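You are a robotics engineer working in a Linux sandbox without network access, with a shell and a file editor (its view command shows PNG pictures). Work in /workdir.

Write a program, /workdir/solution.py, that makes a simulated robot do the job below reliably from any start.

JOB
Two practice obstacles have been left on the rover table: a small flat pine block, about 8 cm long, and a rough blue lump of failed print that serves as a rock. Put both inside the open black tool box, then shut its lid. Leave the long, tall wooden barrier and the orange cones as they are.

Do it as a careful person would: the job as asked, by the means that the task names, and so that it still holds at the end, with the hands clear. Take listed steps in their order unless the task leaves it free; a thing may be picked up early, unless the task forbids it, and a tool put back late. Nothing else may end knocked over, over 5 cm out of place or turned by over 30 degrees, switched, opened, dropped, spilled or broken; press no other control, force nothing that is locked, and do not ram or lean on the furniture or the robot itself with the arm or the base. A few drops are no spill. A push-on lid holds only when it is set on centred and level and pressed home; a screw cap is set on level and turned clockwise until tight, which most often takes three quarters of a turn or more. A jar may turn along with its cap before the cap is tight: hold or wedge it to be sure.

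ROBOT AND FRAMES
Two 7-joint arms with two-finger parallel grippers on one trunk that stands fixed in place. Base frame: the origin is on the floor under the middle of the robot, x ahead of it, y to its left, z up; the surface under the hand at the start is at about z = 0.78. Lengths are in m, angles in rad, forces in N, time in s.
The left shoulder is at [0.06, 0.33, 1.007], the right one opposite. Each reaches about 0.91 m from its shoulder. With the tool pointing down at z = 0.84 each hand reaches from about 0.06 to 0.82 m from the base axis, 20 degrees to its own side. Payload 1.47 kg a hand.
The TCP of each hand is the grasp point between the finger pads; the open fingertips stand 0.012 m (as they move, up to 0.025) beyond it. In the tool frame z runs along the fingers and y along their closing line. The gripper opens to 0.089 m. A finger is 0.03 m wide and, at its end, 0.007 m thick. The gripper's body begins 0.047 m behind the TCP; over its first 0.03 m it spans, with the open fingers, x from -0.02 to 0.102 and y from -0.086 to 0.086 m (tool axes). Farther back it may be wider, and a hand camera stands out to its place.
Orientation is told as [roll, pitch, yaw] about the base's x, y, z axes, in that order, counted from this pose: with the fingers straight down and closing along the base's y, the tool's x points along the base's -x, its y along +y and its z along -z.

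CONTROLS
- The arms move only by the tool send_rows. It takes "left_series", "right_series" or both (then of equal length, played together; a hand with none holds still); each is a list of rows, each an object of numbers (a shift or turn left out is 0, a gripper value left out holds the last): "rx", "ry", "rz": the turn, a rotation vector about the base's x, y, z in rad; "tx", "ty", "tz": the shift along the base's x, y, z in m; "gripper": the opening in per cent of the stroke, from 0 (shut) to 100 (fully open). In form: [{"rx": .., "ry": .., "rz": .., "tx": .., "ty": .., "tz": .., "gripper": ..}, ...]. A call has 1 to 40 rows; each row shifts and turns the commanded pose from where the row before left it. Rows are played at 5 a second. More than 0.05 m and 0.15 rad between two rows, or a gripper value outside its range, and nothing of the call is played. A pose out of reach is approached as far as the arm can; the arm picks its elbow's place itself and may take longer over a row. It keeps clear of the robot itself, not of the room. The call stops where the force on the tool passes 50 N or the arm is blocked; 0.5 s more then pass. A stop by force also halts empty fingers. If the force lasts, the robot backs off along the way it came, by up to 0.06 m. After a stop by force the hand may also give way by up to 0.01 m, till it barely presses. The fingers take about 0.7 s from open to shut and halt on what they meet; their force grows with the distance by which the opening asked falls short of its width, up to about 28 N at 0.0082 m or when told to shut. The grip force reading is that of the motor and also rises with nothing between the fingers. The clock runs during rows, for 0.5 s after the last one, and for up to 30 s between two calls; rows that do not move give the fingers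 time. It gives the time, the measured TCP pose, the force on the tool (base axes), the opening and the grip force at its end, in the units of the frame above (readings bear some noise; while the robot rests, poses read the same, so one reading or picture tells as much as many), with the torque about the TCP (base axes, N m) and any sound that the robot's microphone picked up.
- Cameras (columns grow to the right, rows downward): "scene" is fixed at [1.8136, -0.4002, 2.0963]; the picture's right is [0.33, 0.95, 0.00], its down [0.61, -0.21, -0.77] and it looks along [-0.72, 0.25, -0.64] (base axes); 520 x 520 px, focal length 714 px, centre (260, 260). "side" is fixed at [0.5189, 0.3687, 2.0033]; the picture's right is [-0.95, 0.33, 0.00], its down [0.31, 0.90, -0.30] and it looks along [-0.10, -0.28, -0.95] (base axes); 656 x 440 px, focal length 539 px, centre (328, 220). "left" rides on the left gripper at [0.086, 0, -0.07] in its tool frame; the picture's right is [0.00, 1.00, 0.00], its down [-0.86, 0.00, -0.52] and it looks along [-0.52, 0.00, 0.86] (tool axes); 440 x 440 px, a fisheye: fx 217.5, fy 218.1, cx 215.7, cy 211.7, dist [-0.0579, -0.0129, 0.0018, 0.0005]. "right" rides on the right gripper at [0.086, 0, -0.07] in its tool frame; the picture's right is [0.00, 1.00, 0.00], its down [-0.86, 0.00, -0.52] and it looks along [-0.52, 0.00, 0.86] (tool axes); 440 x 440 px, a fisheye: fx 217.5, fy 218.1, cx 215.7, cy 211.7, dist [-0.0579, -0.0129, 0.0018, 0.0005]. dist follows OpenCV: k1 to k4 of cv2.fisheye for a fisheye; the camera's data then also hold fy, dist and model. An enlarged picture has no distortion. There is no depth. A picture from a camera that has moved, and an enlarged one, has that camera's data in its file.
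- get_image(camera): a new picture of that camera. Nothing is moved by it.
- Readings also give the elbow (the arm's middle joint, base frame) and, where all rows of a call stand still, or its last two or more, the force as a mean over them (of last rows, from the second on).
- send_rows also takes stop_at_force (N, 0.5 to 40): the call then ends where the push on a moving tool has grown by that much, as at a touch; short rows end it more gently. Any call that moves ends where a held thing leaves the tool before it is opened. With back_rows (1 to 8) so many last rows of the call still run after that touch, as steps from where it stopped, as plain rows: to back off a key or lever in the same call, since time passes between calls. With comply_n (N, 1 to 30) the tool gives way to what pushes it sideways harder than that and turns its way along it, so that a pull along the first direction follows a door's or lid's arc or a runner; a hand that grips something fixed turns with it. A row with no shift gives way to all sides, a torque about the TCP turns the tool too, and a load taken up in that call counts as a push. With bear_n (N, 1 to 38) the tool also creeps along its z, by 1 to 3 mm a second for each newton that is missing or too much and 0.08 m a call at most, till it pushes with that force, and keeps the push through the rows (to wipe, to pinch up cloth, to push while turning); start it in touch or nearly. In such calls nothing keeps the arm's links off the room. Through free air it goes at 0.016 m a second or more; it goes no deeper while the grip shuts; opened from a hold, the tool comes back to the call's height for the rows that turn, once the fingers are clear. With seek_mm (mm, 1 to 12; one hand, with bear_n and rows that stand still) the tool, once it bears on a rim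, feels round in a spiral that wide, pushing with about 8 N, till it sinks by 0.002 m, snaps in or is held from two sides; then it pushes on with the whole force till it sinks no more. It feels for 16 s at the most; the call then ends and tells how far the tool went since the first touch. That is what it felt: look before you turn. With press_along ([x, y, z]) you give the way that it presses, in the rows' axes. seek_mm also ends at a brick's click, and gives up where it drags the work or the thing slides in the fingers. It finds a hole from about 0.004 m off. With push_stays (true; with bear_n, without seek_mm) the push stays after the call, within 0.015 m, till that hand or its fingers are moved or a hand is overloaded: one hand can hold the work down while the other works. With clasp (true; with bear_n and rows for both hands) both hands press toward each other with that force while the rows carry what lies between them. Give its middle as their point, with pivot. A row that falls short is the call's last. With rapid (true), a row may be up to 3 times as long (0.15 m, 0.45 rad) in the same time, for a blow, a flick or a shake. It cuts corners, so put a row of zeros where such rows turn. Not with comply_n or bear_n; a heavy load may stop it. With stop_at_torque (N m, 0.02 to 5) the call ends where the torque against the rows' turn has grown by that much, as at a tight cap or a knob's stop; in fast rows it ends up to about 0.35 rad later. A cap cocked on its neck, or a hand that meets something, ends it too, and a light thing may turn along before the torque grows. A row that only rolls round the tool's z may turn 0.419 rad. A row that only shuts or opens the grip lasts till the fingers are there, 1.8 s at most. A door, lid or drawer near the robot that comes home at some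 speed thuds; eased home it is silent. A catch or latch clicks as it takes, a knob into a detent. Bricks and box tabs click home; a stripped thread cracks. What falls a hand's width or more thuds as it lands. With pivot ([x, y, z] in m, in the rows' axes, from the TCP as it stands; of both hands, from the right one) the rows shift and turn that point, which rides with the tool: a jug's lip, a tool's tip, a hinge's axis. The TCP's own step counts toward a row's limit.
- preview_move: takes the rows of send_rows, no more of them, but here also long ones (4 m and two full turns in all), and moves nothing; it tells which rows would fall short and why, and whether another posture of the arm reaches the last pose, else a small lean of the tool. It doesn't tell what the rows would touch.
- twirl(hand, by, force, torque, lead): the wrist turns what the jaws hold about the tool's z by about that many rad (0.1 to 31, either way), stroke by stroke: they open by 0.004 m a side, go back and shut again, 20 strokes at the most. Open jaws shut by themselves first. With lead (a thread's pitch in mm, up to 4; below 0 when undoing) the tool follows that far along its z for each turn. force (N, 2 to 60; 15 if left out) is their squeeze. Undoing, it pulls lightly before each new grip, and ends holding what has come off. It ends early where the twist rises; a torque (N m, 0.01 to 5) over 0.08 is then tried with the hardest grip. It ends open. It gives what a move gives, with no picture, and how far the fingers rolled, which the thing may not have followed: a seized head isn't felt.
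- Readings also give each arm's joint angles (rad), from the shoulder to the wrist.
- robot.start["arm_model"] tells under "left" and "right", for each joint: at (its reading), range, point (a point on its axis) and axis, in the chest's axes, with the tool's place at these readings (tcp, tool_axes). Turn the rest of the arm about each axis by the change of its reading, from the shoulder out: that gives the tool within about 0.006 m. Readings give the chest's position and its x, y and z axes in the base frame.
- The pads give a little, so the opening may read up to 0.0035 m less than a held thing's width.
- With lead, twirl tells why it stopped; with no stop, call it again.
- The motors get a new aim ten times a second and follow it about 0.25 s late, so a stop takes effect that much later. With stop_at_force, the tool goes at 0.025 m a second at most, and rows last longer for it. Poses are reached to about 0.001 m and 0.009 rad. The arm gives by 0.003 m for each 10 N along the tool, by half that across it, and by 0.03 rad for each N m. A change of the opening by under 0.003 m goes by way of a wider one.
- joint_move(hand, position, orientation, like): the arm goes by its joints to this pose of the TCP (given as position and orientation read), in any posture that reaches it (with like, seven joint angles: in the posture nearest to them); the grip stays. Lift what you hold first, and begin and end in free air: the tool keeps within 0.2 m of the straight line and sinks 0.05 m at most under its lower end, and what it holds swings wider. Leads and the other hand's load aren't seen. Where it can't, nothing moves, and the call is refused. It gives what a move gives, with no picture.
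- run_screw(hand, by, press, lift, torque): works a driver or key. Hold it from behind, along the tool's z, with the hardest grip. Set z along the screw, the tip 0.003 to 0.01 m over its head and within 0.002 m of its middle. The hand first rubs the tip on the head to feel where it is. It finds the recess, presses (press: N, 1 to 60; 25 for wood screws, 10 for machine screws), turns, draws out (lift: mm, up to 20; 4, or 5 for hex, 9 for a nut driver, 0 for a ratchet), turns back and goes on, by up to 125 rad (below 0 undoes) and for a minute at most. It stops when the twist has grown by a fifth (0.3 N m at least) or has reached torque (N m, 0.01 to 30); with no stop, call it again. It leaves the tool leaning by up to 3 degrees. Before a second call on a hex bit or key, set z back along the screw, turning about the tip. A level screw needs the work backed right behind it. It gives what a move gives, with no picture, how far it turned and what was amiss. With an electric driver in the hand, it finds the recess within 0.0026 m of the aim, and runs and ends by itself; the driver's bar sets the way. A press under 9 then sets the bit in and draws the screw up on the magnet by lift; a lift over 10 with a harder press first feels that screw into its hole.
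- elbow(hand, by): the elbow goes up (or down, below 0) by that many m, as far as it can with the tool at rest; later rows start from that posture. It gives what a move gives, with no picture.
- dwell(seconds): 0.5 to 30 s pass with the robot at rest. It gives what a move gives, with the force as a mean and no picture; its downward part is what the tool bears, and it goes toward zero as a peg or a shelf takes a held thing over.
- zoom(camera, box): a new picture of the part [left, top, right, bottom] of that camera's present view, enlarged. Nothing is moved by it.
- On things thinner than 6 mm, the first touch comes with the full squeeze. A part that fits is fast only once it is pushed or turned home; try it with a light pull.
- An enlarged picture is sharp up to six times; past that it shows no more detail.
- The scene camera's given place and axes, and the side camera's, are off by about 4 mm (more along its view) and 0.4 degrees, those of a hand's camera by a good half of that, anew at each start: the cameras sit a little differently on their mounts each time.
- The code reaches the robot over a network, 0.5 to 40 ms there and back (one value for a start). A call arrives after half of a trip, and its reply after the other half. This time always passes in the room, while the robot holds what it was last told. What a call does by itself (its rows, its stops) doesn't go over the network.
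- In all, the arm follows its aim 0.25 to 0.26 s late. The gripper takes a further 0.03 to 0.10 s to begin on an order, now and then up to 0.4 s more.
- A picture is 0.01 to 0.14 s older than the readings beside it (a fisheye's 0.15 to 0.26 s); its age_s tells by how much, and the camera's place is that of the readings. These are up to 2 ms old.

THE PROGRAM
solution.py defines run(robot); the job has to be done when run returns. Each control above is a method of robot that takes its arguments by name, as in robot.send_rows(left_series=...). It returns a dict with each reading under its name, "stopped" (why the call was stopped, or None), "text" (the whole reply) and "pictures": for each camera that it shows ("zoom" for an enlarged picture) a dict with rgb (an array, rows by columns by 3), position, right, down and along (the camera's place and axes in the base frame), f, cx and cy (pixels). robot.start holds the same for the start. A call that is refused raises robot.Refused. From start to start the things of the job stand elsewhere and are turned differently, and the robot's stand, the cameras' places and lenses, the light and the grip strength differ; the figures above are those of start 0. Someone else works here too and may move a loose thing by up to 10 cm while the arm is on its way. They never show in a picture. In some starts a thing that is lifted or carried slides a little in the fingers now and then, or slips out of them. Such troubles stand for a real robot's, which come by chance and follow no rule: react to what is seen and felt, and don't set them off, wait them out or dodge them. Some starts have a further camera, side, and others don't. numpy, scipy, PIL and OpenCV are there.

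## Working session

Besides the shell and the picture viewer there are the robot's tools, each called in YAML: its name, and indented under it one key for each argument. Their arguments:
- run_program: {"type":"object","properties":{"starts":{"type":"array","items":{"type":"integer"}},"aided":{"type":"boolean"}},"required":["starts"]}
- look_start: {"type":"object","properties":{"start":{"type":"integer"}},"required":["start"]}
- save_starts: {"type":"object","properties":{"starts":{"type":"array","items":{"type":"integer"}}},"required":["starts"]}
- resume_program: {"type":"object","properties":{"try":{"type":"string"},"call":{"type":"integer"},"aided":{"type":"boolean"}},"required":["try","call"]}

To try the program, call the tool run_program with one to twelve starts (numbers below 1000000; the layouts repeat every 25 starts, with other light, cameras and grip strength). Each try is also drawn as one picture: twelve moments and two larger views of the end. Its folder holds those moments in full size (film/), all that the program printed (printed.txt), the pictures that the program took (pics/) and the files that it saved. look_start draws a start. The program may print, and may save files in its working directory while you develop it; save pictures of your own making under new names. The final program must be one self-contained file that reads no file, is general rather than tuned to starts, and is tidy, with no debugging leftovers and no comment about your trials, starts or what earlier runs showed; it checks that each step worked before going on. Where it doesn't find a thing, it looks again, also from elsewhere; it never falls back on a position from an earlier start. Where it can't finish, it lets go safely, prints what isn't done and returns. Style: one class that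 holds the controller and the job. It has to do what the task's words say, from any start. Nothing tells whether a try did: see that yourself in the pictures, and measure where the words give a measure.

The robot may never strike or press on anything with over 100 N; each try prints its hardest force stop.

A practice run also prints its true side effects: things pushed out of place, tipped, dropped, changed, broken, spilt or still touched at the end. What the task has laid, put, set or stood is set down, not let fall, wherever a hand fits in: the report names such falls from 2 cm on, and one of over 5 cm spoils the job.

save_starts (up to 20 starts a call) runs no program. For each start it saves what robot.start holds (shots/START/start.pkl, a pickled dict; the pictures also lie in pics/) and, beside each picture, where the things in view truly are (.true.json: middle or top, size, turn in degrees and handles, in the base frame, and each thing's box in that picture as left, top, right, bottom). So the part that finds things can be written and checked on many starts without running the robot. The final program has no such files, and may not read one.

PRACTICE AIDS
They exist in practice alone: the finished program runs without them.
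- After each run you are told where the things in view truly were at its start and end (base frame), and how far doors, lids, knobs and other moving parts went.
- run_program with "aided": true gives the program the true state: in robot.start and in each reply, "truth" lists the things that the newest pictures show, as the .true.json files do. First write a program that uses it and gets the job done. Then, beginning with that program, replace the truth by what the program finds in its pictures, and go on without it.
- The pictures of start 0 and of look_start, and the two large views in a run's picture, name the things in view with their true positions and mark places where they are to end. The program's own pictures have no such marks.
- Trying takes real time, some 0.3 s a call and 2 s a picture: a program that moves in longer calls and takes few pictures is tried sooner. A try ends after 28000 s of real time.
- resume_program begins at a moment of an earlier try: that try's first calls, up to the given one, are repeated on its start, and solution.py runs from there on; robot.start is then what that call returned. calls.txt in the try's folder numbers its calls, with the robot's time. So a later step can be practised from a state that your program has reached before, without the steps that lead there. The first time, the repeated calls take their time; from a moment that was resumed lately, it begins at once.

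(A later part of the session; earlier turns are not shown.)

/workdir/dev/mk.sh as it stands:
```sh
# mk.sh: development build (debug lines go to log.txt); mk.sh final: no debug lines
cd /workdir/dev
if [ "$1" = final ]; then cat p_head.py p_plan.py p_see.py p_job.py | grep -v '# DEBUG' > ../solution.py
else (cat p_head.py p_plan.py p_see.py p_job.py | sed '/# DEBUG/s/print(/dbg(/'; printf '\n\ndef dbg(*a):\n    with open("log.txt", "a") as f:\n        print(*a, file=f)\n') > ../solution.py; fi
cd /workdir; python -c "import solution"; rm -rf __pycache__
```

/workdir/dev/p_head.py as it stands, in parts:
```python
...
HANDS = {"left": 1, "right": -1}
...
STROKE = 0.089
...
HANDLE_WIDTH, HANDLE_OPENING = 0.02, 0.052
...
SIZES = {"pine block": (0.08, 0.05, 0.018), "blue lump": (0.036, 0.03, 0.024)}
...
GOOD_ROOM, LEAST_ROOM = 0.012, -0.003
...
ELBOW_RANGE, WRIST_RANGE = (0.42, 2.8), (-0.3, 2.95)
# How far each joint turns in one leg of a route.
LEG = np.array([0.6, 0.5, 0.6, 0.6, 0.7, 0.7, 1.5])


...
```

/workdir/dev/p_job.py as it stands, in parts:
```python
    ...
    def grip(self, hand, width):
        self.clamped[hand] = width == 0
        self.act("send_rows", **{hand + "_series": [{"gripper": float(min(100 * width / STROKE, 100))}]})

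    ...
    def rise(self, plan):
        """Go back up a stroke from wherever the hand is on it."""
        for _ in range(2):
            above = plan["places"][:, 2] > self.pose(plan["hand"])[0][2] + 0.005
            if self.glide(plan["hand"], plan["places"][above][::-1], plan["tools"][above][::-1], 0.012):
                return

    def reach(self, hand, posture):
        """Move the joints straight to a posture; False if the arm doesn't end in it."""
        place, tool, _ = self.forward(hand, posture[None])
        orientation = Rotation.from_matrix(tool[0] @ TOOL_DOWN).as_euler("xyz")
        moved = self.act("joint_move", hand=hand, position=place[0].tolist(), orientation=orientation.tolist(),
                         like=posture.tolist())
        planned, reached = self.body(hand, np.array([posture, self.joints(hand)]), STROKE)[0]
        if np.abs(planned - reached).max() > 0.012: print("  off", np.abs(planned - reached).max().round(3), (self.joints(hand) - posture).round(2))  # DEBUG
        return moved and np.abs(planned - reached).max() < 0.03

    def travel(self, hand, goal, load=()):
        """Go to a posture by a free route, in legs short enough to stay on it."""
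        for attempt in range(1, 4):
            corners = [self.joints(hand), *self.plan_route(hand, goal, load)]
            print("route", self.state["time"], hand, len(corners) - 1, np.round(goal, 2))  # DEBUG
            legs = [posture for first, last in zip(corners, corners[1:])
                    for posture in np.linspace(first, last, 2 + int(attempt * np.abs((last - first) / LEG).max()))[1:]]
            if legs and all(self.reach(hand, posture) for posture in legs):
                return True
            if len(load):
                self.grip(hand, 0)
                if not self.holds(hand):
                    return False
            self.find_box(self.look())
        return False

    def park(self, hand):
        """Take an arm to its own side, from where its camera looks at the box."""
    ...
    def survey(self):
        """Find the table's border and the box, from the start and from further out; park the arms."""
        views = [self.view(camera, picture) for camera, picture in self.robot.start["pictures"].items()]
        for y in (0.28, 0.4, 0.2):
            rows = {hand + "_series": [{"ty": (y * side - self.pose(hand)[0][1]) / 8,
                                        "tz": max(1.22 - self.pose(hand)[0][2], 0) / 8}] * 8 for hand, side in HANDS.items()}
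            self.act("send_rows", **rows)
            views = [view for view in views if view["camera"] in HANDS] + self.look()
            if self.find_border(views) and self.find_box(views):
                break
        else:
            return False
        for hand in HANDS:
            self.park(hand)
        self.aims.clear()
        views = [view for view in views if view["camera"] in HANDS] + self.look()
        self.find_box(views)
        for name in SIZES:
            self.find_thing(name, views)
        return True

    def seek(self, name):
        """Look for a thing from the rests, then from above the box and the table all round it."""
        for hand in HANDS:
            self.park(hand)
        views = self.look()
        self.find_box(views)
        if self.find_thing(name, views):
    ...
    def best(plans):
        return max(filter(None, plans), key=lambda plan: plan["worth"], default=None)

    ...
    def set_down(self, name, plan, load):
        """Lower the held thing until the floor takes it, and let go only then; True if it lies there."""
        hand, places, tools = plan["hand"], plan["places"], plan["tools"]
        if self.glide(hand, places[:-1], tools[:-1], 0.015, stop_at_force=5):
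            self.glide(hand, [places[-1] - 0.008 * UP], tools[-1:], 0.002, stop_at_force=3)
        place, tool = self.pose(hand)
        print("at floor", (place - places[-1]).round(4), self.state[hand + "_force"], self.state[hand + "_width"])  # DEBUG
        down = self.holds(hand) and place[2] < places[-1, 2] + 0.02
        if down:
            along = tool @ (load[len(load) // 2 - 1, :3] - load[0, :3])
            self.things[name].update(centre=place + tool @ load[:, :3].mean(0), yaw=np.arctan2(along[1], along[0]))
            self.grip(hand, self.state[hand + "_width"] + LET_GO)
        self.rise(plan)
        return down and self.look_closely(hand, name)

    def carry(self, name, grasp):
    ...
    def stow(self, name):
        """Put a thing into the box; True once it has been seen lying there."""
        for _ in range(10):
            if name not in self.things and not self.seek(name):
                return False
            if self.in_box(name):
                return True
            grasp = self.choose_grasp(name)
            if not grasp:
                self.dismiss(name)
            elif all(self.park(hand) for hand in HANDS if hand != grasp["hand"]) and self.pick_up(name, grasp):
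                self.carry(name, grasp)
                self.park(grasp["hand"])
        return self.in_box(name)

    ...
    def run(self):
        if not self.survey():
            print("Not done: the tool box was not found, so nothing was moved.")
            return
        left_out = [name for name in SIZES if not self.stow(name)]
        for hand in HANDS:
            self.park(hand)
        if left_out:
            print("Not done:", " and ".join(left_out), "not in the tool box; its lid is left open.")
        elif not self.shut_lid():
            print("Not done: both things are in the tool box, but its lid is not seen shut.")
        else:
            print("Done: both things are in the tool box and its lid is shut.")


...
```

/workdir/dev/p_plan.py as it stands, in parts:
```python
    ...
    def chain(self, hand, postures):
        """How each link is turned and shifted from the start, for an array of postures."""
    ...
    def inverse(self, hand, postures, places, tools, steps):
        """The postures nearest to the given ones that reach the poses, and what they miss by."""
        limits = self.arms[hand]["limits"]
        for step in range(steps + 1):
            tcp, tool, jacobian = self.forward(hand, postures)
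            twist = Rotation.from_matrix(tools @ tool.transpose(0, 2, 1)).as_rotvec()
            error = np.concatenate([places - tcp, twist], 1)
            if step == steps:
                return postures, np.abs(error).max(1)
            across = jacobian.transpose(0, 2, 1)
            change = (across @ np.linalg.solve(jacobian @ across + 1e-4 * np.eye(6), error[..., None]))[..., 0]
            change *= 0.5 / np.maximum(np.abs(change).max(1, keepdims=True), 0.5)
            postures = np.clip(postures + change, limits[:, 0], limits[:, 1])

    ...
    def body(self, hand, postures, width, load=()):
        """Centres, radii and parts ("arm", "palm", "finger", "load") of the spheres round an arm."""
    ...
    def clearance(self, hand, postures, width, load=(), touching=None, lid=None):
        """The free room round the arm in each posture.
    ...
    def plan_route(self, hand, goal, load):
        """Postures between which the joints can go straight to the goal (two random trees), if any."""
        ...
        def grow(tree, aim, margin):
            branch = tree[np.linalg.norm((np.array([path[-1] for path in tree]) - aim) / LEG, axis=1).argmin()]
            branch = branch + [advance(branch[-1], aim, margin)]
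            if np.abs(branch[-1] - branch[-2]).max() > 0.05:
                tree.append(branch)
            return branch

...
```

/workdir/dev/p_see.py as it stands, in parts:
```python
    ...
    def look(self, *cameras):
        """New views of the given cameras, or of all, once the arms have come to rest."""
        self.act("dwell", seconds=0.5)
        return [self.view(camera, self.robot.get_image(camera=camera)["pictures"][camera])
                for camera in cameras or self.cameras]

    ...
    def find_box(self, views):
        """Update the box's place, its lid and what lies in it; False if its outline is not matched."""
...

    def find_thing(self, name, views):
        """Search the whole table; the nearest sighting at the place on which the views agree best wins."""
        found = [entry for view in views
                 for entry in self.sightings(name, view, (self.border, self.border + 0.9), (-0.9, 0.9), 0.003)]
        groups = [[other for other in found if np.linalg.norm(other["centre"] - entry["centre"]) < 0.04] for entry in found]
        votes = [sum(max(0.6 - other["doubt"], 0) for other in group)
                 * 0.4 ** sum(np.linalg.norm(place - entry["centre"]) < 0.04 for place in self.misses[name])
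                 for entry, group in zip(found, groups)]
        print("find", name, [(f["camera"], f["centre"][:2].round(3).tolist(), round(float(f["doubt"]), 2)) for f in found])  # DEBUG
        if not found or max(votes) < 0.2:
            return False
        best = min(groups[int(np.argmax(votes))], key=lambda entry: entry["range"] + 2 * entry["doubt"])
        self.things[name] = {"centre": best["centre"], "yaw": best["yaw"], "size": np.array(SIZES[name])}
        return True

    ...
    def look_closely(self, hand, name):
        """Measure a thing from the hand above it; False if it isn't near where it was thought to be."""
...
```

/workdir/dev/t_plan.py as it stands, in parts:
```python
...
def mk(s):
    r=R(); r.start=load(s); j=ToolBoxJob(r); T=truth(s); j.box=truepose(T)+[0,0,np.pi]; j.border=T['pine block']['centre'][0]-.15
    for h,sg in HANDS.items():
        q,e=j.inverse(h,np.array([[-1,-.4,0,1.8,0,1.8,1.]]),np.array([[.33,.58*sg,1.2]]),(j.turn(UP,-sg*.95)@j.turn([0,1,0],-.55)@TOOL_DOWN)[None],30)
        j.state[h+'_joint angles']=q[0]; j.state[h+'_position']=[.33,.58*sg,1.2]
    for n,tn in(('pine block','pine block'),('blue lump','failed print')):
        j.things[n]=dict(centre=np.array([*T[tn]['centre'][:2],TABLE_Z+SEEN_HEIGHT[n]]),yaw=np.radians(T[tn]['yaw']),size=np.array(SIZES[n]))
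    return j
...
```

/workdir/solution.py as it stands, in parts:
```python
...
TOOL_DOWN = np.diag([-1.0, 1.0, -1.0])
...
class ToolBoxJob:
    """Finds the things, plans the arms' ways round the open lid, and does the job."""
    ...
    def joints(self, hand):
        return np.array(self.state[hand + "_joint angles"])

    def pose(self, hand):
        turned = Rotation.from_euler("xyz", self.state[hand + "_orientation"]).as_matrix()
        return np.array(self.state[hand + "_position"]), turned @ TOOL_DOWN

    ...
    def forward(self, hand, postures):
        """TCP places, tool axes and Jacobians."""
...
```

View /workdir/runs/008_start8/film.png

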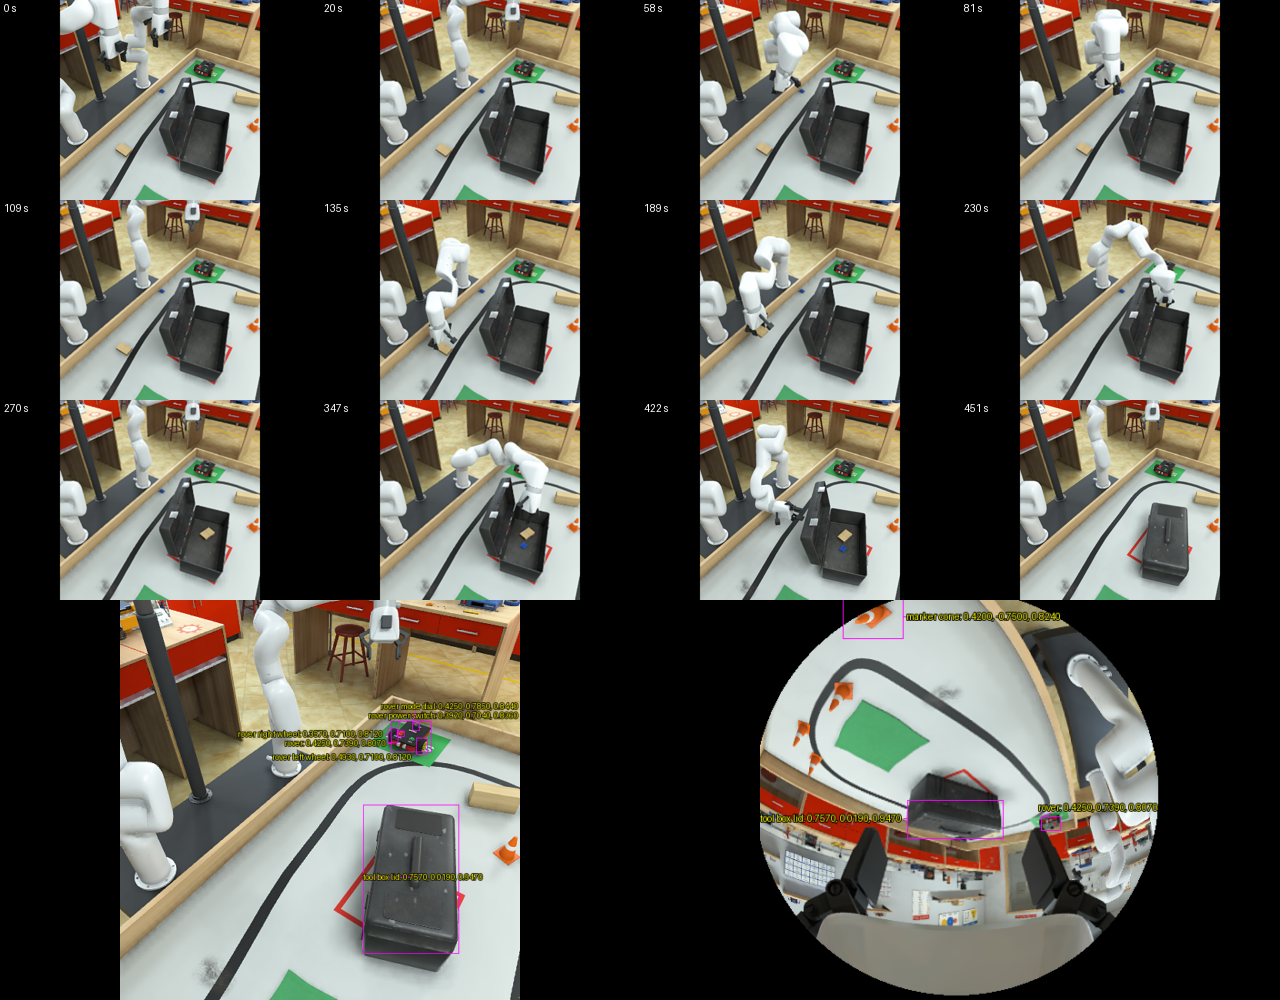

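```bash
cd /workdir/runs; grep -A12 '^lid left 0.029' 008_start8/log.txt | cut -c1-150; awk '$2>360 && $2<392' 008_start8/calls.txt | grep -v get_image | tr '\n' ';'; echo; for s in 14 11 1 2 19 12 7; do echo "== $s"; grep -e 'left the tool' -e '^at floor' -e 'blocked' -e '^  off 0.0[3-9]' -e '^  off 0.[1-9]' 008_start$s/log.txt | sed 's/the commanded pose.*one//' | cut -c1-130; done; grep -h '^  off' 00[78]*/log.txt 007*/printed.txt| awk '{print $2}' | sort -n | tr '\n' ' '
```

```text
lid left 0.029 [-0.03  0.46 -0.17 -0.13  0.16]
route 362.3 left 4 [ 0.82  0.26  0.27  2.4  -2.01  1.56  1.07]
  off 0.14 [ 1.99  0.69 -2.25 -0.02  0.3  -0.49  0.07]
box [0.7588 0.0146 5.0921] 105.0 [0.38, 0.82, 0.82]
route 371.9 left 5 [ 0.82  0.26  0.27  2.4  -2.01  1.56  1.07]
  off 0.087 [ 0.3   0.06 -0.13  0.06  0.21 -0.35 -0.34]
box [0.7589 0.0146 5.0923] 105.0 [0.44, 0.83, 0.83]
route 379.4 left 4 [ 0.82  0.26  0.27  2.4  -2.01  1.56  1.07]
box [0.7592 0.0146 5.0922] 105.0 [0.39, 0.72, 0.72]
  adjust 0.0529 room 0.0294 0.0295 miss [0.0493]
route 391.6 left 4 [-1.01 -0.18 -0.08  1.62  0.5   1.92  1.23]
box [0.759  0.0144 5.0924] 105.0 [0.38, 0.76, 0.76]
lid left 0.028 [-0.02  0.88 -0.23 -0.12  0.15]
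200 362.3 s send_rows;201 363.9 s joint_move;202 366.0 s joint_move;203 367.4 s joint_move;204 370.9 s joint_move;205 371.9 s dwell;210 374.3 s joint_move;211 376.2 s joint_move;212 377.3 s joint_move;213 378.4 s joint_move;214 379.4 s dwell;219 381.5 s joint_move;220 382.4 s joint_move;221 383.4 s joint_move;222 384.3 s joint_move;223 385.3 s joint_move;224 387.0 s joint_move;225 388.0 s joint_move;226 388.9 s joint_move;227 389.8 s joint_move;228 390.6 s joint_move;229 391.6 s dwell;
== 14
at floor [-0.0003 -0.0029  0.0151] [-0.2, 0.1, 1.0] 0.0499
  off 0.205 [ 0.19  0.31 -0.01 -0.23  0.36  0.13  1.43]
  ! 147.4 joint_move stopped (right hand): the held thing left the tool;  thud 0.0887 0.0
at floor [-0.0012 -0.0005  0.004 ] [0.6, 0.2, 0.6] 0.0302
== 11
  ! 60.0 send_rows stopped in row 17 (left hand): the held thing left the tool;  thud 0.0002 0.0886
at floor [0.0009 0.0024 0.0125] [-0.3, -0.7, 0.6] 0.0499
at floor [-0.0006  0.0001  0.0001] [0.1, 0.3, 0.2] 0.0362
== 1
at floor [-0.0034 -0.0006  0.0016] [0.8, -0.1, -1.2] 0.0502
at floor [ 0.0013 -0.0008  0.0004] [-0.6, -0.8, 1.0] 0.03
== 2
at floor [0.0007 0.0004 0.0032] [-0.2, 0.9, 0.6] 0.05
at floor [ 0.0013  0.0021 -0.0008] [-0.3, 0.0, -0.1] 0.0303
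== 19
  ! 53.9 send_rows stopped in row 17 (left hand): the held thing left the tool;  thud 0.0 0.089
  off 0.263 [ 0.23 -0.32  0.02 -0.03 -0.33  0.04 -1.14]
at floor [-0.0001 -0.0011  0.0069] [-0.6, 0.4, 0.8] 0.0498
at floor [-0.002  -0.0029  0.0034] [0.0, -0.8, 0.0] 0.0299
== 12
at floor [-0.0001 -0.0004  0.0055] [-0.1, 0.8, -1.1] 0.0499
at floor [-0.001   0.0012  0.0005] [0.1, -0.8, -0.1] 0.0301
== 7
at floor [-0.001   0.0016  0.0028] [0.4, 0.6, 1.1] 0.05
at floor [-0.0009  0.0003  0.001 ] [-0.4, -0.6, 1.0] 0.03
  off 0.033 [ 0.4  -0.01 -0.38  0.   -0.01 -0.01  0.01]
0.012 0.012 0.012 0.013 0.013 0.013 0.013 0.014 0.014 0.014 0.014 0.014 0.015 0.015 0.015 0.016 0.016 0.016 0.017 0.017 0.018 0.018 0.019 0.019 0.02 0.02 0.02 0.021 0.021 0.021 0.022 0.023 0.024 0.025 0.028 0.028 0.033 0.087 0.14 0.205 0.263 
```

```bash
cd /workdir/dev; cat > probe.sh <<'EOF'
# probe.sh FILE: solution.py = development build with FILE's run() appended
sh /workdir/dev/mk.sh; cat /workdir/dev/$1 >> /workdir/solution.py
EOF
cat > pr1.py <<'EOF'


def run(robot):
    import pickle
    np.set_printoptions(precision=2, suppress=True, linewidth=200)
    robot.start.setdefault("pictures", {})
    print([k for k in robot.start])
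    j = ToolBoxJob(robot); h = "left"
    q = j.joints(h); t = q - np.array([1.99, 0.69, -2.25, -0.02, 0.3, -0.49, 0.07])
    print("reached", q, "target", t, j.pose(h)[0], j.forward(h, t[None])[0], j.state["left_elbow"])
    print(np.array(j.state["arm_model"]["left"]["range"]).T)
    def jm(p):
        place, tool, _ = j.forward(h, p[None]); o = Rotation.from_matrix(tool[0] @ TOOL_DOWN).as_euler("xyz")
        try:
            r = robot.joint_move(hand=h, position=place[0].tolist(), orientation=o.tolist(), like=p.tolist()); j.state.update(r)
            print("asked", p, "got", j.joints(h), r["stopped"], r["time"])
            return r
        except robot.Refused as e:
            print("asked", p, "refused", e)
    r = jm(t)
    if r: print(r["text"][:400])
EOF
sh probe.sh pr1.py
```

```text
(no output)
```

resume_program:
  try: "008_start8"
  call: 204

```text
start 8: the program ran to its end; ended at 380 s after 1 calls; force stops 0; side effects: block was dropped, not set down; picture: runs/009_start8/film.png
truly, at the start (base frame, m): pine block middle [0.39, -0.25, 0.789], turned 180.0 degrees; tool box top [0.751, 0.042, 0.784], turned 105.0 degrees; failed print middle [0.271, 0.303, 0.792], turned -175.0 degrees; tool box lid middle [0.583, -0.005, 0.997], turned to 105.0 degrees (shut 0.0, open 105.0)
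truly, at the end (base frame, m): pine block middle [0.289, 0.663, 0.789], turned 112.0 degrees; tool box top [0.754, 0.042, 0.784], turned 106.0 degrees; failed print middle [0.674, 0.034, 0.796], turned -74.0 degrees; tool box lid middle [0.586, -0.007, 0.997], turned to 105.0 degrees (shut 0.0, open 105.0); marker cone middle [0.42, -0.75, 0.824], turned -95.0 degrees
truly, parts that move: tool box lid turns from 0 (shut) to 105 (open) degrees: 105 at the start, 105 to 105 on the way, 105 at the end; rover power switch turns from -12 (shut) to 12 (open) degrees: -12 at the start, -12 to -12 on the way, -12 at the end; rover go button slides from 0 (shut) to 3 (open) mm: -0 at the start, -0 to -0 on the way, -0 at the end; rover right wheel turns from 0 (shut) to 360 (open) degrees: 0 at the start, 0 to 0 on the way, 0 at the end; rover mode dial turns from 0 (shut) to 60 (open) degrees: 0 at the start, 0 to 0 on the way, 0 at the end; rover left wheel turns from 0 (shut) to 360 (open) degrees: 0 at the start, 0 to 0 on the way, 0 at the end
['stopped', 'text', 'time', 'left_position', 'left_orientation', 'left_force', 'left_moment', 'left_width', 'left_finger_force', 'left_joint angles', 'left_elbow', 'right_position', 'right_orientation', 'right_force', 'right_moment', 'right_width', 'right_finger_force', 'right_joint angles', 'right_elbow', 'chest position', 'chest axes', 'pictures', 'arm_model']
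reached [ 2.74  0.58 -1.89  2.17 -1.59  1.09  1.04] target [ 0.75 -0.11  0.36  2.19 -1.89  1.58  0.97] [0.46 0.02 1.24] [[0.47 0.02 1.24]] [-0.0538, 0.2274, 1.2591]
[[-3.05 -2.02 -3.05 -0.05 -3.05 -1.66 -3.05]
 [ 3.05  2.06  3.05  3.16  3.05  3.11  3.05]]
asked [ 0.75 -0.11  0.36  2.19 -1.89  1.58  0.97] got [ 0.76 -0.11  0.35  2.19 -1.89  1.59  0.97] None 380.1
time: 380.1
left_position: [0.4655, 0.0188, 1.2429]
left_orientation: [-1.92, 0.41, 1.736]
left_force: [0.1, 0.5, 0.3]
left_moment: [-0.04, 0.04, -0.01]
left_width: 0.0518
left_finger_force: 0.1
left_joint angles: [0.763, -0.113, 0.353, 2.192, -1.885, 1.587, 0.972]
left_elbow: [0.0577, 0.3053, 1.3069]
right_position: [0.33, -0.5796, 1.2001]
right_orientation: [-0.002, -0.553, 0.951]
right_force: [
```

```bash
cd /workdir/dev; cat > pr1.py <<'EOF'


def run(robot):
    np.set_printoptions(precision=3, suppress=True, linewidth=200)
    j = ToolBoxJob(robot); h = "left"; j.box = np.array([0.7534, 0.0371, 4.9783]); j.border = 0.24
    q = j.joints(h); t = np.array([0.75, -0.11, 0.36, 2.19, -1.89, 1.58, 0.97]); bad = np.array([2.74, 0.58, -1.89, 2.17, -1.59, 1.09, 1.04])
    print("at", q)
    for e in (t, bad):
        P = np.linspace(q, e, 11); print("clear", j.clearance(h, P, 0.052)); print("z", j.forward(h, P)[0][:, 2])
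    def jm(p):
        place, tool, _ = j.forward(h, p[None]); o = Rotation.from_matrix(tool[0] @ TOOL_DOWN).as_euler("xyz")
        t0 = j.state["time"]
        try:
            r = robot.joint_move(hand=h, position=place[0].tolist(), orientation=o.tolist(), like=p.tolist()); j.state.update(r)
            print("asked", p, "off", j.joints(h) - p, r["stopped"], round(r["time"] - t0, 1))
        except robot.Refused as e:
            print("asked", p, "refused", e)
    jm((q + t) / 2); jm(t); jm(q); jm(t); jm(q); jm(t + 0.01); jm(q)
EOF
sh probe.sh pr1.py
```

```text
(no output)
```

resume_program:
  try: "008_start8"
  call: 203

```text
start 8: the program ran to its end; ended at 385 s after 7 calls; force stops 0; side effects: block was dropped, not set down; picture: runs/010_start8/film.png
truly, at the start (base frame, m): pine block middle [0.39, -0.25, 0.789], turned 180.0 degrees; tool box top [0.751, 0.042, 0.784], turned 105.0 degrees; failed print middle [0.271, 0.303, 0.792], turned -175.0 degrees; tool box lid middle [0.583, -0.005, 0.997], turned to 105.0 degrees (shut 0.0, open 105.0)
truly, at the end (base frame, m): pine block middle [0.289, 0.663, 0.789], turned 112.0 degrees; tool box top [0.765, 0.055, 0.784], turned 100.0 degrees; failed print middle [0.765, 0.055, 0.796], turned -106.0 degrees; tool box lid middle [0.592, 0.026, 0.997], turned to 105.0 degrees (shut 0.0, open 105.0); marker cone middle [0.42, -0.75, 0.824], turned -95.0 degrees
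truly, parts that move: tool box lid turns from 0 (shut) to 105 (open) degrees: 105 at the start, 105 to 105 on the way, 105 at the end; rover power switch turns from -12 (shut) to 12 (open) degrees: -12 at the start, -12 to -12 on the way, -12 at the end; rover go button slides from 0 (shut) to 3 (open) mm: -0 at the start, -0 to -0 on the way, -0 at the end; rover right wheel turns from 0 (shut) to 360 (open) degrees: 0 at the start, 0 to 0 on the way, 0 at the end; rover mode dial turns from 0 (shut) to 60 (open) degrees: 0 at the start, 0 to 0 on the way, 0 at the end; rover left wheel turns from 0 (shut) to 360 (open) degrees: 0 at the start, 0 to 0 on the way, 0 at the end
at [ 0.279 -0.141  0.267  2.044 -1.283  1.674  1.044]
clear [0.067 0.051 0.041 0.041 0.046 0.052 0.058 0.065 0.077 0.087 0.081]
z [1.189 1.195 1.202 1.208 1.215 1.22  1.226 1.231 1.235 1.239 1.242]
clear [ 0.067  0.023 -0.015 -0.045 -0.052 -0.043 -0.039 -0.04  -0.006  0.028  0.011]
z [1.189 1.151 1.117 1.088 1.071 1.066 1.076 1.101 1.139 1.19  1.248]
asked [ 0.514 -0.126  0.314  2.117 -1.587  1.627  1.007] off [-0.015 -0.002  0.013  0.002  0.002  0.001  0.004] None 1.0
asked [ 0.75 -0.11  0.36  2.19 -1.89  1.58  0.97] off [-0.017 -0.003  0.017  0.     0.003 -0.002 -0.005] None 1.2
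asked [ 0.279 -0.141  0.267  2.044 -1.283  1.674  1.044] off [ 0.026  0.001 -0.021 -0.002  0.     0.007  0.001] None 2.1
asked [ 0.75 -0.11  0.36  2.19 -1.89  1.58  0.97] off [ 2.02   0.602 -2.238 -0.024  0.26  -0.407  0.063] None 3.5
asked [ 0.279 -0.141  0.267  2.044 -1.283  1.674  1.044] off [-0.007  0.     0.007  0.002  0.     0.     0.003] None 3.5
asked [ 0.76 -0.1   0.37  2.2  -1.88  1.59  0.98] refused it found no way there; nothing moved
asked [ 0.279 -0.141  0.267  2.044 -1.283  1.674  1.044] off [-0.005 -0.002  0.005  0.003 -0.002 -0.002  0.003] None 1.5
```

```bash
cd /workdir/dev; grep -B2 -A3 '^  off 0.2' ../runs/008_start14/log.txt ../runs/008_start19/log.txt -h | cut -c1-120; cat > pr1.py <<'EOF'


def run(robot):
    np.set_printoptions(precision=2, suppress=True, linewidth=200)
    j = ToolBoxJob(robot); h = "left"
    j.survey()
    q = np.array([0.279, -0.141, 0.267, 2.044, -1.283, 1.674, 1.044]); t = np.array([0.76, -0.10, 0.37, 2.2, -1.88, 1.59, 0.98])
    def jm(p):
        place, tool, _ = j.forward(h, p[None]); o = Rotation.from_matrix(tool[0] @ TOOL_DOWN).as_euler("xyz")
        try:
            r = robot.joint_move(hand=h, position=place[0].tolist(), orientation=o.tolist(), like=p.tolist()); j.state.update(r)
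            return round(float(np.abs(j.joints(h) - p).max()), 2)
        except robot.Refused as e:
            return "refused"
    def go(p):
        s = j.joints(h)
        return [jm(x) for x in np.linspace(s, p, 2 + int(np.abs((p - s) / LEG).max() * 1.5))[1:]][-1]
    E = np.eye(7)
    for name, d in (("same", 0 * E[0]), ("J1-.9", -0.9 * E[0]), ("J7-2", -2 * E[6]), ("J2-.4", -0.4 * E[1]), ("J2+.3", 0.3 * E[1]), ("J4+.3", 0.3 * E[3]), ("J6+.5", 0.5 * E[5]), ("J5+.6", 0.6 * E[4])):
        print(name, go(q + d), jm(t + d), jm(q + d), jm(t + d + 0.01), jm(q + d), jm(t + d - 0.01))
    go(q)
    (a, b), (A, B), _ = j.forward(h, np.array([q, t]))
    row = dict(zip(("tx", "ty", "tz", "rx", "ry", "rz"), map(float, np.append(b - a, Rotation.from_matrix(B @ A.T).as_rotvec()) / 8)))
    print(robot.preview_move(left_series=[row] * 8)["text"][:600])
EOF
sh probe.sh pr1.py
```

```text
set (np.float64(0.01), array([ 0.11,  0.04,  0.88,  0.15,  0.07, -0.17, -0.28]))
route 139.2 right 4 [ 0.23  0.95  0.27  0.64 -0.19  1.42 -1.72]
  off 0.205 [ 0.19  0.31 -0.01 -0.23  0.36  0.13  1.43]
box [ 0.7822 -0.023   4.3655] 105.0 [0.48, 0.88, 0.88]
route 143.9 right 3 [ 0.23  0.95  0.27  0.64 -0.19  1.42 -1.72]
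  ! 147.4 joint_move stopped (right hand): the held thing left the tool; the commanded pose is now the measured one thud
--
set (np.float64(0.022), array([-0.09, -0.  , -2.57,  0.03,  0.04, -0.09, -0.04]))
route 99.4 left 2 [ 0.11  0.89  0.95  0.96 -0.73  1.54  1.92]
  off 0.263 [ 0.23 -0.32  0.02 -0.03 -0.33  0.04 -1.14]
box [0.718  0.0443 0.5113] 105.0 [0.31, 0.72, 0.72]
route 107.8 left 1 [ 0.11  0.89  0.95  0.96 -0.73  1.54  1.92]
box [0.7171 0.044  0.5102] 105.0 [0.28, 0.73, 0.73]
```

run_program:
  starts: [12]
  aided: true

```text
start 12: the program ran to its end; ended at 103 s after 90 calls; force stops 0; side effects: none; picture: runs/011_start12/film.png
truly, at the start (base frame, m): pine block middle [0.39, -0.25, 0.789], turned 180.0 degrees; tool box top [0.761, -0.127, 0.784], turned -171.0 degrees; failed print middle [0.473, 0.311, 0.792], turned -168.0 degrees; tool box lid middle [0.788, -0.3, 0.997], turned to 105.0 degrees (shut 0.0, open 105.0)
truly, at the end (base frame, m): pine block middle [0.39, -0.25, 0.789], turned 180.0 degrees; tool box top [0.761, -0.127, 0.784], turned -171.0 degrees; failed print middle [0.473, 0.311, 0.792], turned -168.0 degrees; tool box lid middle [0.788, -0.3, 0.997], turned to 105.0 degrees (shut 0.0, open 105.0); marker cone middle [0.42, -0.75, 0.824], turned -95.0 degrees
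truly, parts that move: tool box lid turns from 0 (shut) to 105 (open) degrees: 105 at the start, 105 to 105 on the way, 105 at the end; rover power switch turns from -12 (shut) to 12 (open) degrees: -12 at the start, -12 to -12 on the way, -12 at the end; rover go button slides from 0 (shut) to 3 (open) mm: -0 at the start, -0 to -0 on the way, -0 at the end; rover right wheel turns from 0 (shut) to 360 (open) degrees: 0 at the start, 0 to 0 on the way, 0 at the end; rover mode dial turns from 0 (shut) to 60 (open) degrees: 0 at the start, 0 to 0 on the way, 0 at the end; rover left wheel turns from 0 (shut) to 360 (open) degrees: 0 at the start, 0 to 0 on the way, 0 at the end
same 0.03 refused 0.03 refused 0.03 2.24
J1-.9 0.0 refused 0.0 refused 0.0 0.86
J7-2 0.02 refused 0.02 refused 0.02 refused
J2-.4 0.03 refused 0.03 refused 0.03 0.47
J2+.3 0.08 0.01 0.02 0.02 0.03 0.01
J4+.3 0.01 0.01 0.05 0.01 0.01 0.02
J6+.5 0.0 refused 0.0 refused 0.0 0.96
J5+.6 0.02 0.05 0.02 0.08 0.0 0.04
every row is in reach
```

```bash
cd /workdir/dev; python - <<'EOF'
s=open('pr1.py').read()
s=s[:s.index('    E = np.eye(7)')]+'''    E = np.eye(7); q = q - 0.9 * E[0]; t = t - 0.9 * E[0]; D = t - q
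    for f0 in (-0.5, -0.2, 0, 0.2, 0.5, 0.8):
        out = []
        for f1 in (0.4, 0.7, 0.85, 1.0, 1.2, 1.5, 1.9):
            go(q + f0 * D); go(q + f0 * D); out.append(jm(q + f1 * D))
        print(f0, out)
    for name, m in (("noJ1", [0, 1, 1, 1, 1, 1, 1]), ("noJ3", [1, 1, 0, 1, 1, 1, 1]), ("noJ4", [1, 1, 1, 0, 1, 1, 1]), ("noJ5", [1, 1, 1, 1, 0, 1, 1]), ("onlyJ5", [0, 0, 0, 0, 1, 0, 0]), ("onlyJ1", [1, 0, 0, 0, 0, 0, 0])):
        go(q); go(q); print(name, jm(q + D * m))
    P = q + np.outer([-0.5, 0, 0.5, 1, 1.5, 1.9], D); print("tool z", j.forward(h, P)[1][:, 2, 2])
'''
open('pr1.py','w').write(s)
EOF
sh probe.sh pr1.py
```

```text
(no output)
```

resume_program:
  try: "011_start12"
  call: 1

```text
start 12: the program ran to its end; ended at 181 s after 165 calls; force stops 0; side effects: none; picture: runs/012_start12/film.png
truly, at the start (base frame, m): pine block middle [0.39, -0.25, 0.789], turned 180.0 degrees; tool box top [0.761, -0.127, 0.784], turned -171.0 degrees; failed print middle [0.473, 0.311, 0.792], turned -168.0 degrees; tool box lid middle [0.788, -0.3, 0.997], turned to 105.0 degrees (shut 0.0, open 105.0)
truly, at the end (base frame, m): pine block middle [0.39, -0.25, 0.789], turned 180.0 degrees; tool box top [0.761, -0.127, 0.784], turned -171.0 degrees; failed print middle [0.473, 0.311, 0.792], turned -168.0 degrees; tool box lid middle [0.788, -0.3, 0.997], turned to 105.0 degrees (shut 0.0, open 105.0); rover go button middle [0.45, 0.695, 0.838], slid to -0.0 (shut 0.0, open 0.003); rover power switch middle [0.392, 0.704, 0.836], turned to -12.0 degrees (shut -12.0, open 12.0); rover left wheel middle [0.493, 0.71, 0.812], turned to 0.0 degrees (shut 0.0, open 360.0); rover middle [0.425, 0.739, 0.807], turned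 0.0 degrees; rover right wheel middle [0.357, 0.71, 0.812], turned to 0.0 degrees (shut 0.0, open 360.0); rover mode dial middle [0.425, 0.785, 0.844], turned to 0.0 degrees (shut 0.0, open 60.0)
truly, parts that move: tool box lid turns from 0 (shut) to 105 (open) degrees: 105 at the start, 105 to 105 on the way, 105 at the end; rover power switch turns from -12 (shut) to 12 (open) degrees: -12 at the start, -12 to -12 on the way, -12 at the end; rover go button slides from 0 (shut) to 3 (open) mm: -0 at the start, -0 to -0 on the way, -0 at the end; rover right wheel turns from 0 (shut) to 360 (open) degrees: 0 at the start, 0 to 0 on the way, 0 at the end; rover mode dial turns from 0 (shut) to 60 (open) degrees: 0 at the start, 0 to 0 on the way, 0 at the end; rover left wheel turns from 0 (shut) to 360 (open) degrees: 0 at the start, 0 to 0 on the way, 0 at the end
-0.5 [0.01, 0.03, 0.05, 'refused', 'refused', 'refused', 'refused']
-0.2 [0.0, 0.03, 0.01, 'refused', 'refused', 'refused', 'refused']
0 [0.01, 0.02, 0.04, 'refused', 'refused', 'refused', 'refused']
0.2 [0.08, 0.01, 0.1, 0.1, 'refused', 'refused', 'refused']
0.5 [0.05, 0.01, 0.03, 0.04, 0.06, 'refused', 'refused']
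0.8 [0.14, 0.08, 0.04, 0.02, 0.02, 0.06, 'refused']
noJ1 refused
noJ3 refused
noJ4 0.03
noJ5 0.03
onlyJ5 0.01
onlyJ1 0.01
tool z [-0.47 -0.2   0.07  0.31  0.47  0.55]
```

```bash
cd /workdir/dev; cat > t_jm.py <<'EOF'
from t_plan import *
np.set_printoptions(precision=3)
j=mk(12); h='left'; E=np.eye(7)
q = np.array([0.279, -0.141, 0.267, 2.044, -1.283, 1.674, 1.044]); t = np.array([0.76, -0.10, 0.37, 2.2, -1.88, 1.59, 0.98]); D=t-q
def info(p):
    tcp,tool,J=j.forward(h,p[None]); T,S=j.chain(h,p[None]); c=np.einsum('kij,kj->ki',T[0],j.arms[h]['points'])+S[0]
    return np.r_[tcp[0,2],tcp[0,2]-.17*tool[0,2,2],c[[6,5,4,3],2],np.linalg.svd(J[0])[1][-1]]
print('f  tcp flange j7 j6 j5 elbow sv')
for f in (-.5,-.2,0,.2,.4,.5,.7,.8,.85,1,1.2,1.5,1.9): print(f,info(q+f*D))
for name, d in (("J7-2 R", -2 * E[6]), ("J2-.4 R", -0.4 * E[1]), ("J2+.3 ok", 0.3 * E[1]), ("J4+.3 ok", 0.3 * E[3]), ("J6+.5 R", 0.5 * E[5]), ("J5+.6 ok", 0.6 * E[4])): print(name,info(q+d),info(t+d))
for name, m in (("noJ3 R", [1, 1, 0, 1, 1, 1, 1]), ("noJ4 ok", [1, 1, 1, 0, 1, 1, 1]), ("noJ5 ok", [1, 1, 1, 1, 0, 1, 1]), ("onlyJ5 ok", [0, 0, 0, 0, 1, 0, 0])): print(name,info(q+D*m))
EOF
python t_jm.py
```

```text
f  tcp flange j7 j6 j5 elbow sv
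-0.5 [1.16  1.24  1.231 1.299 1.299 1.305 0.177]
-0.2 [1.177 1.229 1.223 1.278 1.278 1.304 0.181]
0 [1.189 1.222 1.218 1.264 1.264 1.304 0.183]
0.2 [1.2   1.215 1.213 1.25  1.25  1.304 0.184]
0.4 [1.211 1.207 1.208 1.236 1.236 1.304 0.186]
0.5 [1.216 1.203 1.205 1.229 1.229 1.304 0.186]
0.7 [1.224 1.195 1.198 1.216 1.216 1.304 0.187]
0.8 [1.227 1.19  1.195 1.209 1.209 1.304 0.187]
0.85 [1.229 1.188 1.193 1.205 1.205 1.304 0.187]
1 [1.232 1.18  1.187 1.195 1.195 1.304 0.188]
1.2 [1.235 1.17  1.178 1.182 1.182 1.303 0.188]
1.5 [1.233 1.153 1.162 1.162 1.162 1.303 0.187]
1.9 [1.22  1.127 1.138 1.137 1.137 1.302 0.183]
J7-2 R [1.189 1.222 1.218 1.264 1.264 1.304 0.183] [1.232 1.18  1.187 1.195 1.195 1.304 0.188]
J2-.4 R [1.343 1.369 1.366 1.379 1.379 1.284 0.183] [1.413 1.334 1.344 1.31  1.31  1.288 0.188]
J2+.3 ok [1.053 1.088 1.084 1.15  1.15  1.288 0.185] [1.072 1.045 1.049 1.089 1.089 1.285 0.191]
J4+.3 ok [1.084 1.107 1.104 1.163 1.163 1.304 0.19 ] [1.108 1.065 1.07  1.101 1.101 1.304 0.176]
J6+.5 R [1.233 1.233 1.233 1.264 1.264 1.304 0.184] [1.299 1.212 1.222 1.195 1.195 1.304 0.187]
J5+.6 ok [1.068 1.182 1.169 1.264 1.264 1.304 0.178] [1.106 1.141 1.137 1.195 1.195 1.304 0.181]
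noJ3 R [1.232 1.181 1.187 1.197 1.197 1.304 0.195]
noJ4 ok [1.301 1.246 1.252 1.248 1.248 1.304 0.183]
noJ5 ok [1.107 1.141 1.137 1.195 1.195 1.304 0.181]
onlyJ5 ok [1.329 1.269 1.276 1.264 1.264 1.304 0.189]
```

```bash
cd /workdir/dev; awk '$2>138 && $2<145' ../runs/008_start14/calls.txt | grep -v get_image | tr '\n' ';'; echo; awk '$2>98 && $2<109' ../runs/008_start19/calls.txt | grep -v get_image | tr '\n' ';'
cat > pr1.py <<'EOF'


def run(robot):
    np.set_printoptions(precision=3, suppress=True, linewidth=200)
    j = ToolBoxJob(robot)
    h, off = ("right", [0.19, 0.31, -0.01, -0.23, 0.36, 0.13, 1.43]) if j.state["right_width"] < 0.08 else ("left", [0.23, -0.32, 0.02, -0.03, -0.33, 0.04, -1.14])
    q = j.joints(h); t = q - off; print(h, q, j.state[h + "_width"])
    for p in np.linspace(q, t, 5):
        tcp, tool, J = j.forward(h, p[None]); T, S = j.chain(h, p[None]); c = np.einsum('kij,kj->ki', T[0], j.arms[h]['points']) + S[0]
        print(tcp[0], tool[0, 2], c[[6, 5, 4, 3], 2])
    def jm(p):
        place, tool, _ = j.forward(h, p[None]); o = Rotation.from_matrix(tool[0] @ TOOL_DOWN).as_euler("xyz")
        try:
            r = robot.joint_move(hand=h, position=place[0].tolist(), orientation=o.tolist(), like=p.tolist()); j.state.update(r)
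            return round(float(np.abs(j.joints(h) - p).max()), 2)
        except robot.Refused as e:
            return "refused"
    n7 = t.copy(); n7[6] = q[6]
    for _ in range(2):
        print(j.state[h + "_width"], "full", jm(t), jm(q), "noJ7", jm(n7), jm(q), "halves", jm((q + t) / 2), jm(t), jm(q))
        j.grip(h, STROKE)
EOF
sh probe.sh pr1.py
```

```text
66 139.2 s send_rows;67 142.2 s joint_move;68 142.9 s send_rows;69 143.9 s dwell;
55 99.4 s send_rows;56 103.7 s joint_move;57 106.0 s joint_move;58 106.8 s send_rows;59 107.8 s dwell;
```

resume_program:
  try: "008_start19"
  call: 57

```text
start 19: the program ran to its end; ended at 123 s after 16 calls; force stops 0; side effects: none; picture: runs/013_start19/film.png
truly, at the start (base frame, m): pine block middle [0.39, -0.25, 0.789], turned -180.0 degrees; tool box top [0.718, 0.047, 0.784], turned -151.0 degrees; failed print middle [0.453, 0.115, 0.792], turned 3.0 degrees; tool box lid middle [0.803, -0.106, 0.997], turned to 105.0 degrees (shut 0.0, open 105.0)
truly, at the end (base frame, m): pine block middle [0.629, -0.014, 0.793], turned 62.0 degrees; tool box top [0.718, 0.047, 0.784], turned -151.0 degrees; failed print middle [0.453, 0.115, 0.792], turned 3.0 degrees; tool box lid middle [0.803, -0.106, 0.997], turned to 105.0 degrees (shut 0.0, open 105.0); tool box middle [0.718, 0.047, 0.842], turned -151.0 degrees; marker cone middle [0.42, -0.75, 0.824], turned -95.0 degrees
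truly, parts that move: tool box lid turns from 0 (shut) to 105 (open) degrees: 105 at the start, 105 to 105 on the way, 105 at the end; rover power switch turns from -12 (shut) to 12 (open) degrees: -12 at the start, -12 to -12 on the way, -12 at the end; rover go button slides from 0 (shut) to 3 (open) mm: -0 at the start, -0 to -0 on the way, -0 at the end; rover right wheel turns from 0 (shut) to 360 (open) degrees: 0 at the start, 0 to 0 on the way, 0 at the end; rover mode dial turns from 0 (shut) to 60 (open) degrees: 0 at the start, 0 to 0 on the way, 0 at the end; rover left wheel turns from 0 (shut) to 360 (open) degrees: 0 at the start, 0 to 0 on the way, 0 at the end
left [ 0.349  0.574  0.976  0.923 -1.065  1.59   0.773] 0.05
[ 0.568 -0.085  1.212] [ 0.547 -0.205 -0.812] [1.334 1.394 1.394 1.237]
[ 0.591 -0.072  1.15 ] [ 0.461 -0.041 -0.887] [1.283 1.355 1.355 1.222]
[ 0.608 -0.056  1.091] [ 0.325  0.061 -0.944] [1.232 1.314 1.314 1.205]
[ 0.62  -0.038  1.034] [ 0.172  0.085 -0.981] [1.181 1.27  1.27  1.186]
[ 0.626 -0.019  0.98 ] [ 0.036  0.031 -0.999] [1.13  1.225 1.225 1.167]
0.05 full refused 0.01 noJ7 0.03 0.01 halves 0.01 0.08 refused
0.0884 full 0.08 0.03 noJ7 0.05 0.01 halves 0.01 0.08 0.03
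```

resume_program:
  try: "008_start14"
  call: 67

```text
start 14: the program ran to its end; ended at 166 s after 16 calls; force stops 0; side effects: scrap was dropped, not set down; picture: runs/014_start14/film.png
truly, at the start (base frame, m): pine block middle [0.34, -0.25, 0.789], turned 180.0 degrees; tool box top [0.781, -0.021, 0.784], turned 70.0 degrees; failed print middle [0.479, 0.237, 0.792], turned 28.0 degrees; tool box lid middle [0.617, 0.038, 0.997], turned to 105.0 degrees (shut 0.0, open 105.0)
truly, at the end (base frame, m): pine block middle [0.429, -0.304, 0.789], turned 151.0 degrees; tool box top [0.781, -0.021, 0.784], turned 70.0 degrees; failed print middle [0.53, -0.043, 0.792], turned -21.0 degrees; tool box lid middle [0.617, 0.038, 0.997], turned to 105.0 degrees (shut 0.0, open 105.0); rover power switch middle [0.342, 0.704, 0.836], turned to -12.0 degrees (shut -12.0, open 12.0); rover go button middle [0.4, 0.695, 0.838], slid to -0.0 (shut 0.0, open 0.003); rover right wheel middle [0.307, 0.71, 0.812], turned to 0.0 degrees (shut 0.0, open 360.0); rover mode dial middle [0.375, 0.785, 0.844], turned to 0.0 degrees (shut 0.0, open 60.0); rover middle [0.375, 0.739, 0.807], turned 0.0 degrees; rover left wheel middle [0.443, 0.71, 0.812], turned to 0.0 degrees (shut 0.0, open 360.0)
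truly, parts that move: tool box lid turns from 0 (shut) to 105 (open) degrees: 105 at the start, 105 to 105 on the way, 105 at the end; rover power switch turns from -12 (shut) to 12 (open) degrees: -12 at the start, -12 to -12 on the way, -12 at the end; rover go button slides from 0 (shut) to 3 (open) mm: -0 at the start, -0 to -0 on the way, -0 at the end; rover right wheel turns from 0 (shut) to 360 (open) degrees: 0 at the start, 0 to 0 on the way, 0 at the end; rover mode dial turns from 0 (shut) to 60 (open) degrees: 0 at the start, 0 to 0 on the way, 0 at the end; rover left wheel turns from 0 (shut) to 360 (open) degrees: 0 at the start, 0 to 0 on the way, 0 at the end
right [ 1.114  0.923 -0.003  0.482 -0.147  1.682  2.004] 0.0361
[0.394 0.263 1.036] [ 0.11  -0.112 -0.988] [1.183 1.275 1.275 1.142]
[0.439 0.234 1.071] [ 0.222 -0.126 -0.967] [1.216 1.302 1.302 1.162]
[0.48  0.201 1.109] [ 0.346 -0.068 -0.936] [1.249 1.327 1.327 1.181]
[0.516 0.164 1.147] [ 0.441  0.064 -0.895] [1.281 1.352 1.352 1.2  ]
[0.548 0.124 1.186] [ 0.472  0.252 -0.845] [1.313 1.375 1.375 1.217]
0.0361 full refused 0.0 noJ7 0.03 0.12 halves 0.1 0.01 refused
0.0889 full 0.01 0.01 noJ7 0.03 0.06 halves 0.04 0.03 0.06
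```

```bash
cd /workdir/dev; python - <<'EOF'
h=open('p_head.py').read()
h=h.replace('''# How far each joint turns in one leg of a route.
LEG = np.array([0.6, 0.5, 0.6, 0.6, 0.7, 0.7, 1.5])
''','''# In one leg of a route: how far a joint turns, and how far a part of the arm below the TCP sinks.
LEG_TURN, LEG_SINK = 0.5, 0.03
''')
open('p_head.py','w').write(h)
p=open('p_plan.py').read()
p=p.replace('''np.linalg.norm((np.array([path[-1] for path in tree]) - aim) / LEG, axis=1).argmin()''','''np.linalg.norm((np.array([path[-1] for path in tree]) - aim)[:, :6], axis=1).argmin()''')
p=p.replace('''self.arms[hand]["limits"]

        def advance''','''self.arms[hand]["limits"]
        if room_at_ends[1] < 2 * LEAST_ROOM:
            return []

        def advance''')
p+='''
    def legs(self, hand, first, last):
        """Cut a straight way of the joints into legs so short that joint_move keeps to it."""
        postures = np.linspace(first, last, 21)
        centres, _, parts, links = self.body(hand, postures, STROKE)
        heights = centres[:, (links >= 2) & (parts != "finger"), 2]
        below = heights[1:] < self.forward(hand, postures)[0][1:, 2:] - 0.01
        sink = 20 * np.max((heights[:-1] - heights[1:]) * below)
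        return np.linspace(first, last, 2 + int(max(np.abs(last - first).max() / LEG_TURN, sink / LEG_SINK)))[1:]
'''
open('p_plan.py','w').write(p)
j=open('p_job.py').read()
j=j.replace('''        """Go to a posture by a free route, in legs short enough to stay on it."""
        for attempt in range(1, 4):''','''        """Go to a posture by a free route; where that fails, look at the box again and try anew."""
        for _ in range(3):''')
j=j.replace('''            legs = [posture for first, last in zip(corners, corners[1:])
                    for posture in np.linspace(first, last, 2 + int(attempt * np.abs((last - first) / LEG).max()))[1:]]
''','''            legs = [posture for first, last in zip(corners, corners[1:]) for posture in self.legs(hand, first, last)]
''')
j=j.replace('''if np.abs(planned - reached).max() > 0.012: print("  off", np.abs(planned - reached).max().round(3), (self.joints(hand) - posture).round(2))''','''if np.abs(planned - reached).max() > 0.02: print("  off", np.abs(planned - reached).max().round(3), (self.joints(hand) - posture).round(2), posture.round(2))''')
j=j.replace("place[2] < places[-1, 2] + 0.02\n","place[2] < places[-1, 2] + 0.028\n")
j=j.replace('''        self.rise(plan)
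        return down and self.look_closely(hand, name)
''','''        self.rise(plan)
        return down and self.find_box(self.look()) and self.look_closely(hand, name)
''')
j=j.replace("        for _ in range(10):\n            if name not in self.things","        for _ in range(15):\n            if name not in self.things")
j=j.replace('''        left_out = [name for name in SIZES if not self.stow(name)]
        for hand in HANDS:
            self.park(hand)
''','''        for name in SIZES:
            self.stow(name)
        views = self.look()
        self.find_box(views)
        for name in SIZES:
            self.find_thing(name, views, 0.7)
        left_out = [name for name in SIZES if not self.stow(name)]
        for hand in HANDS:
            self.park(hand)
''')
open('p_job.py','w').write(j)
s=open('p_see.py').read()
s=s.replace("def find_thing(self, name, views):","def find_thing(self, name, views, least_vote=0.2):").replace("max(votes) < 0.2:","max(votes) < least_vote:")
open('p_see.py','w').write(s)
EOF
cat > t_legs.py <<'EOF'
from t_plan import *
j=mk(8); j.border=.24
q = np.array([0.279, -0.141, 0.267, 2.044, -1.283, 1.674, 1.044]); t = np.array([0.76, -0.10, 0.37, 2.2, -1.88, 1.59, 0.98])
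print(len(j.legs('left',q,t)),len(j.legs('left',t,q)))
for s in (8,13,3):
    j=mk(s); l=j.best(map(j.plan_lid,HANDS)); h=l['hand']; j.state[h+'_width']=HANDLE_OPENING; r=[j.joints(h),*j.plan_route(h,l['entry'],())]
    print(s,[len(j.legs(h,a,b)) for a,b in zip(r,r[1:])])
EOF
python t_legs.py; sh mk.sh
```

```text
3 2
8 [4, 4, 8, 2]
13 [4, 6, 4, 2, 2, 3, 1]
3 [6, 2, 7, 3]
```

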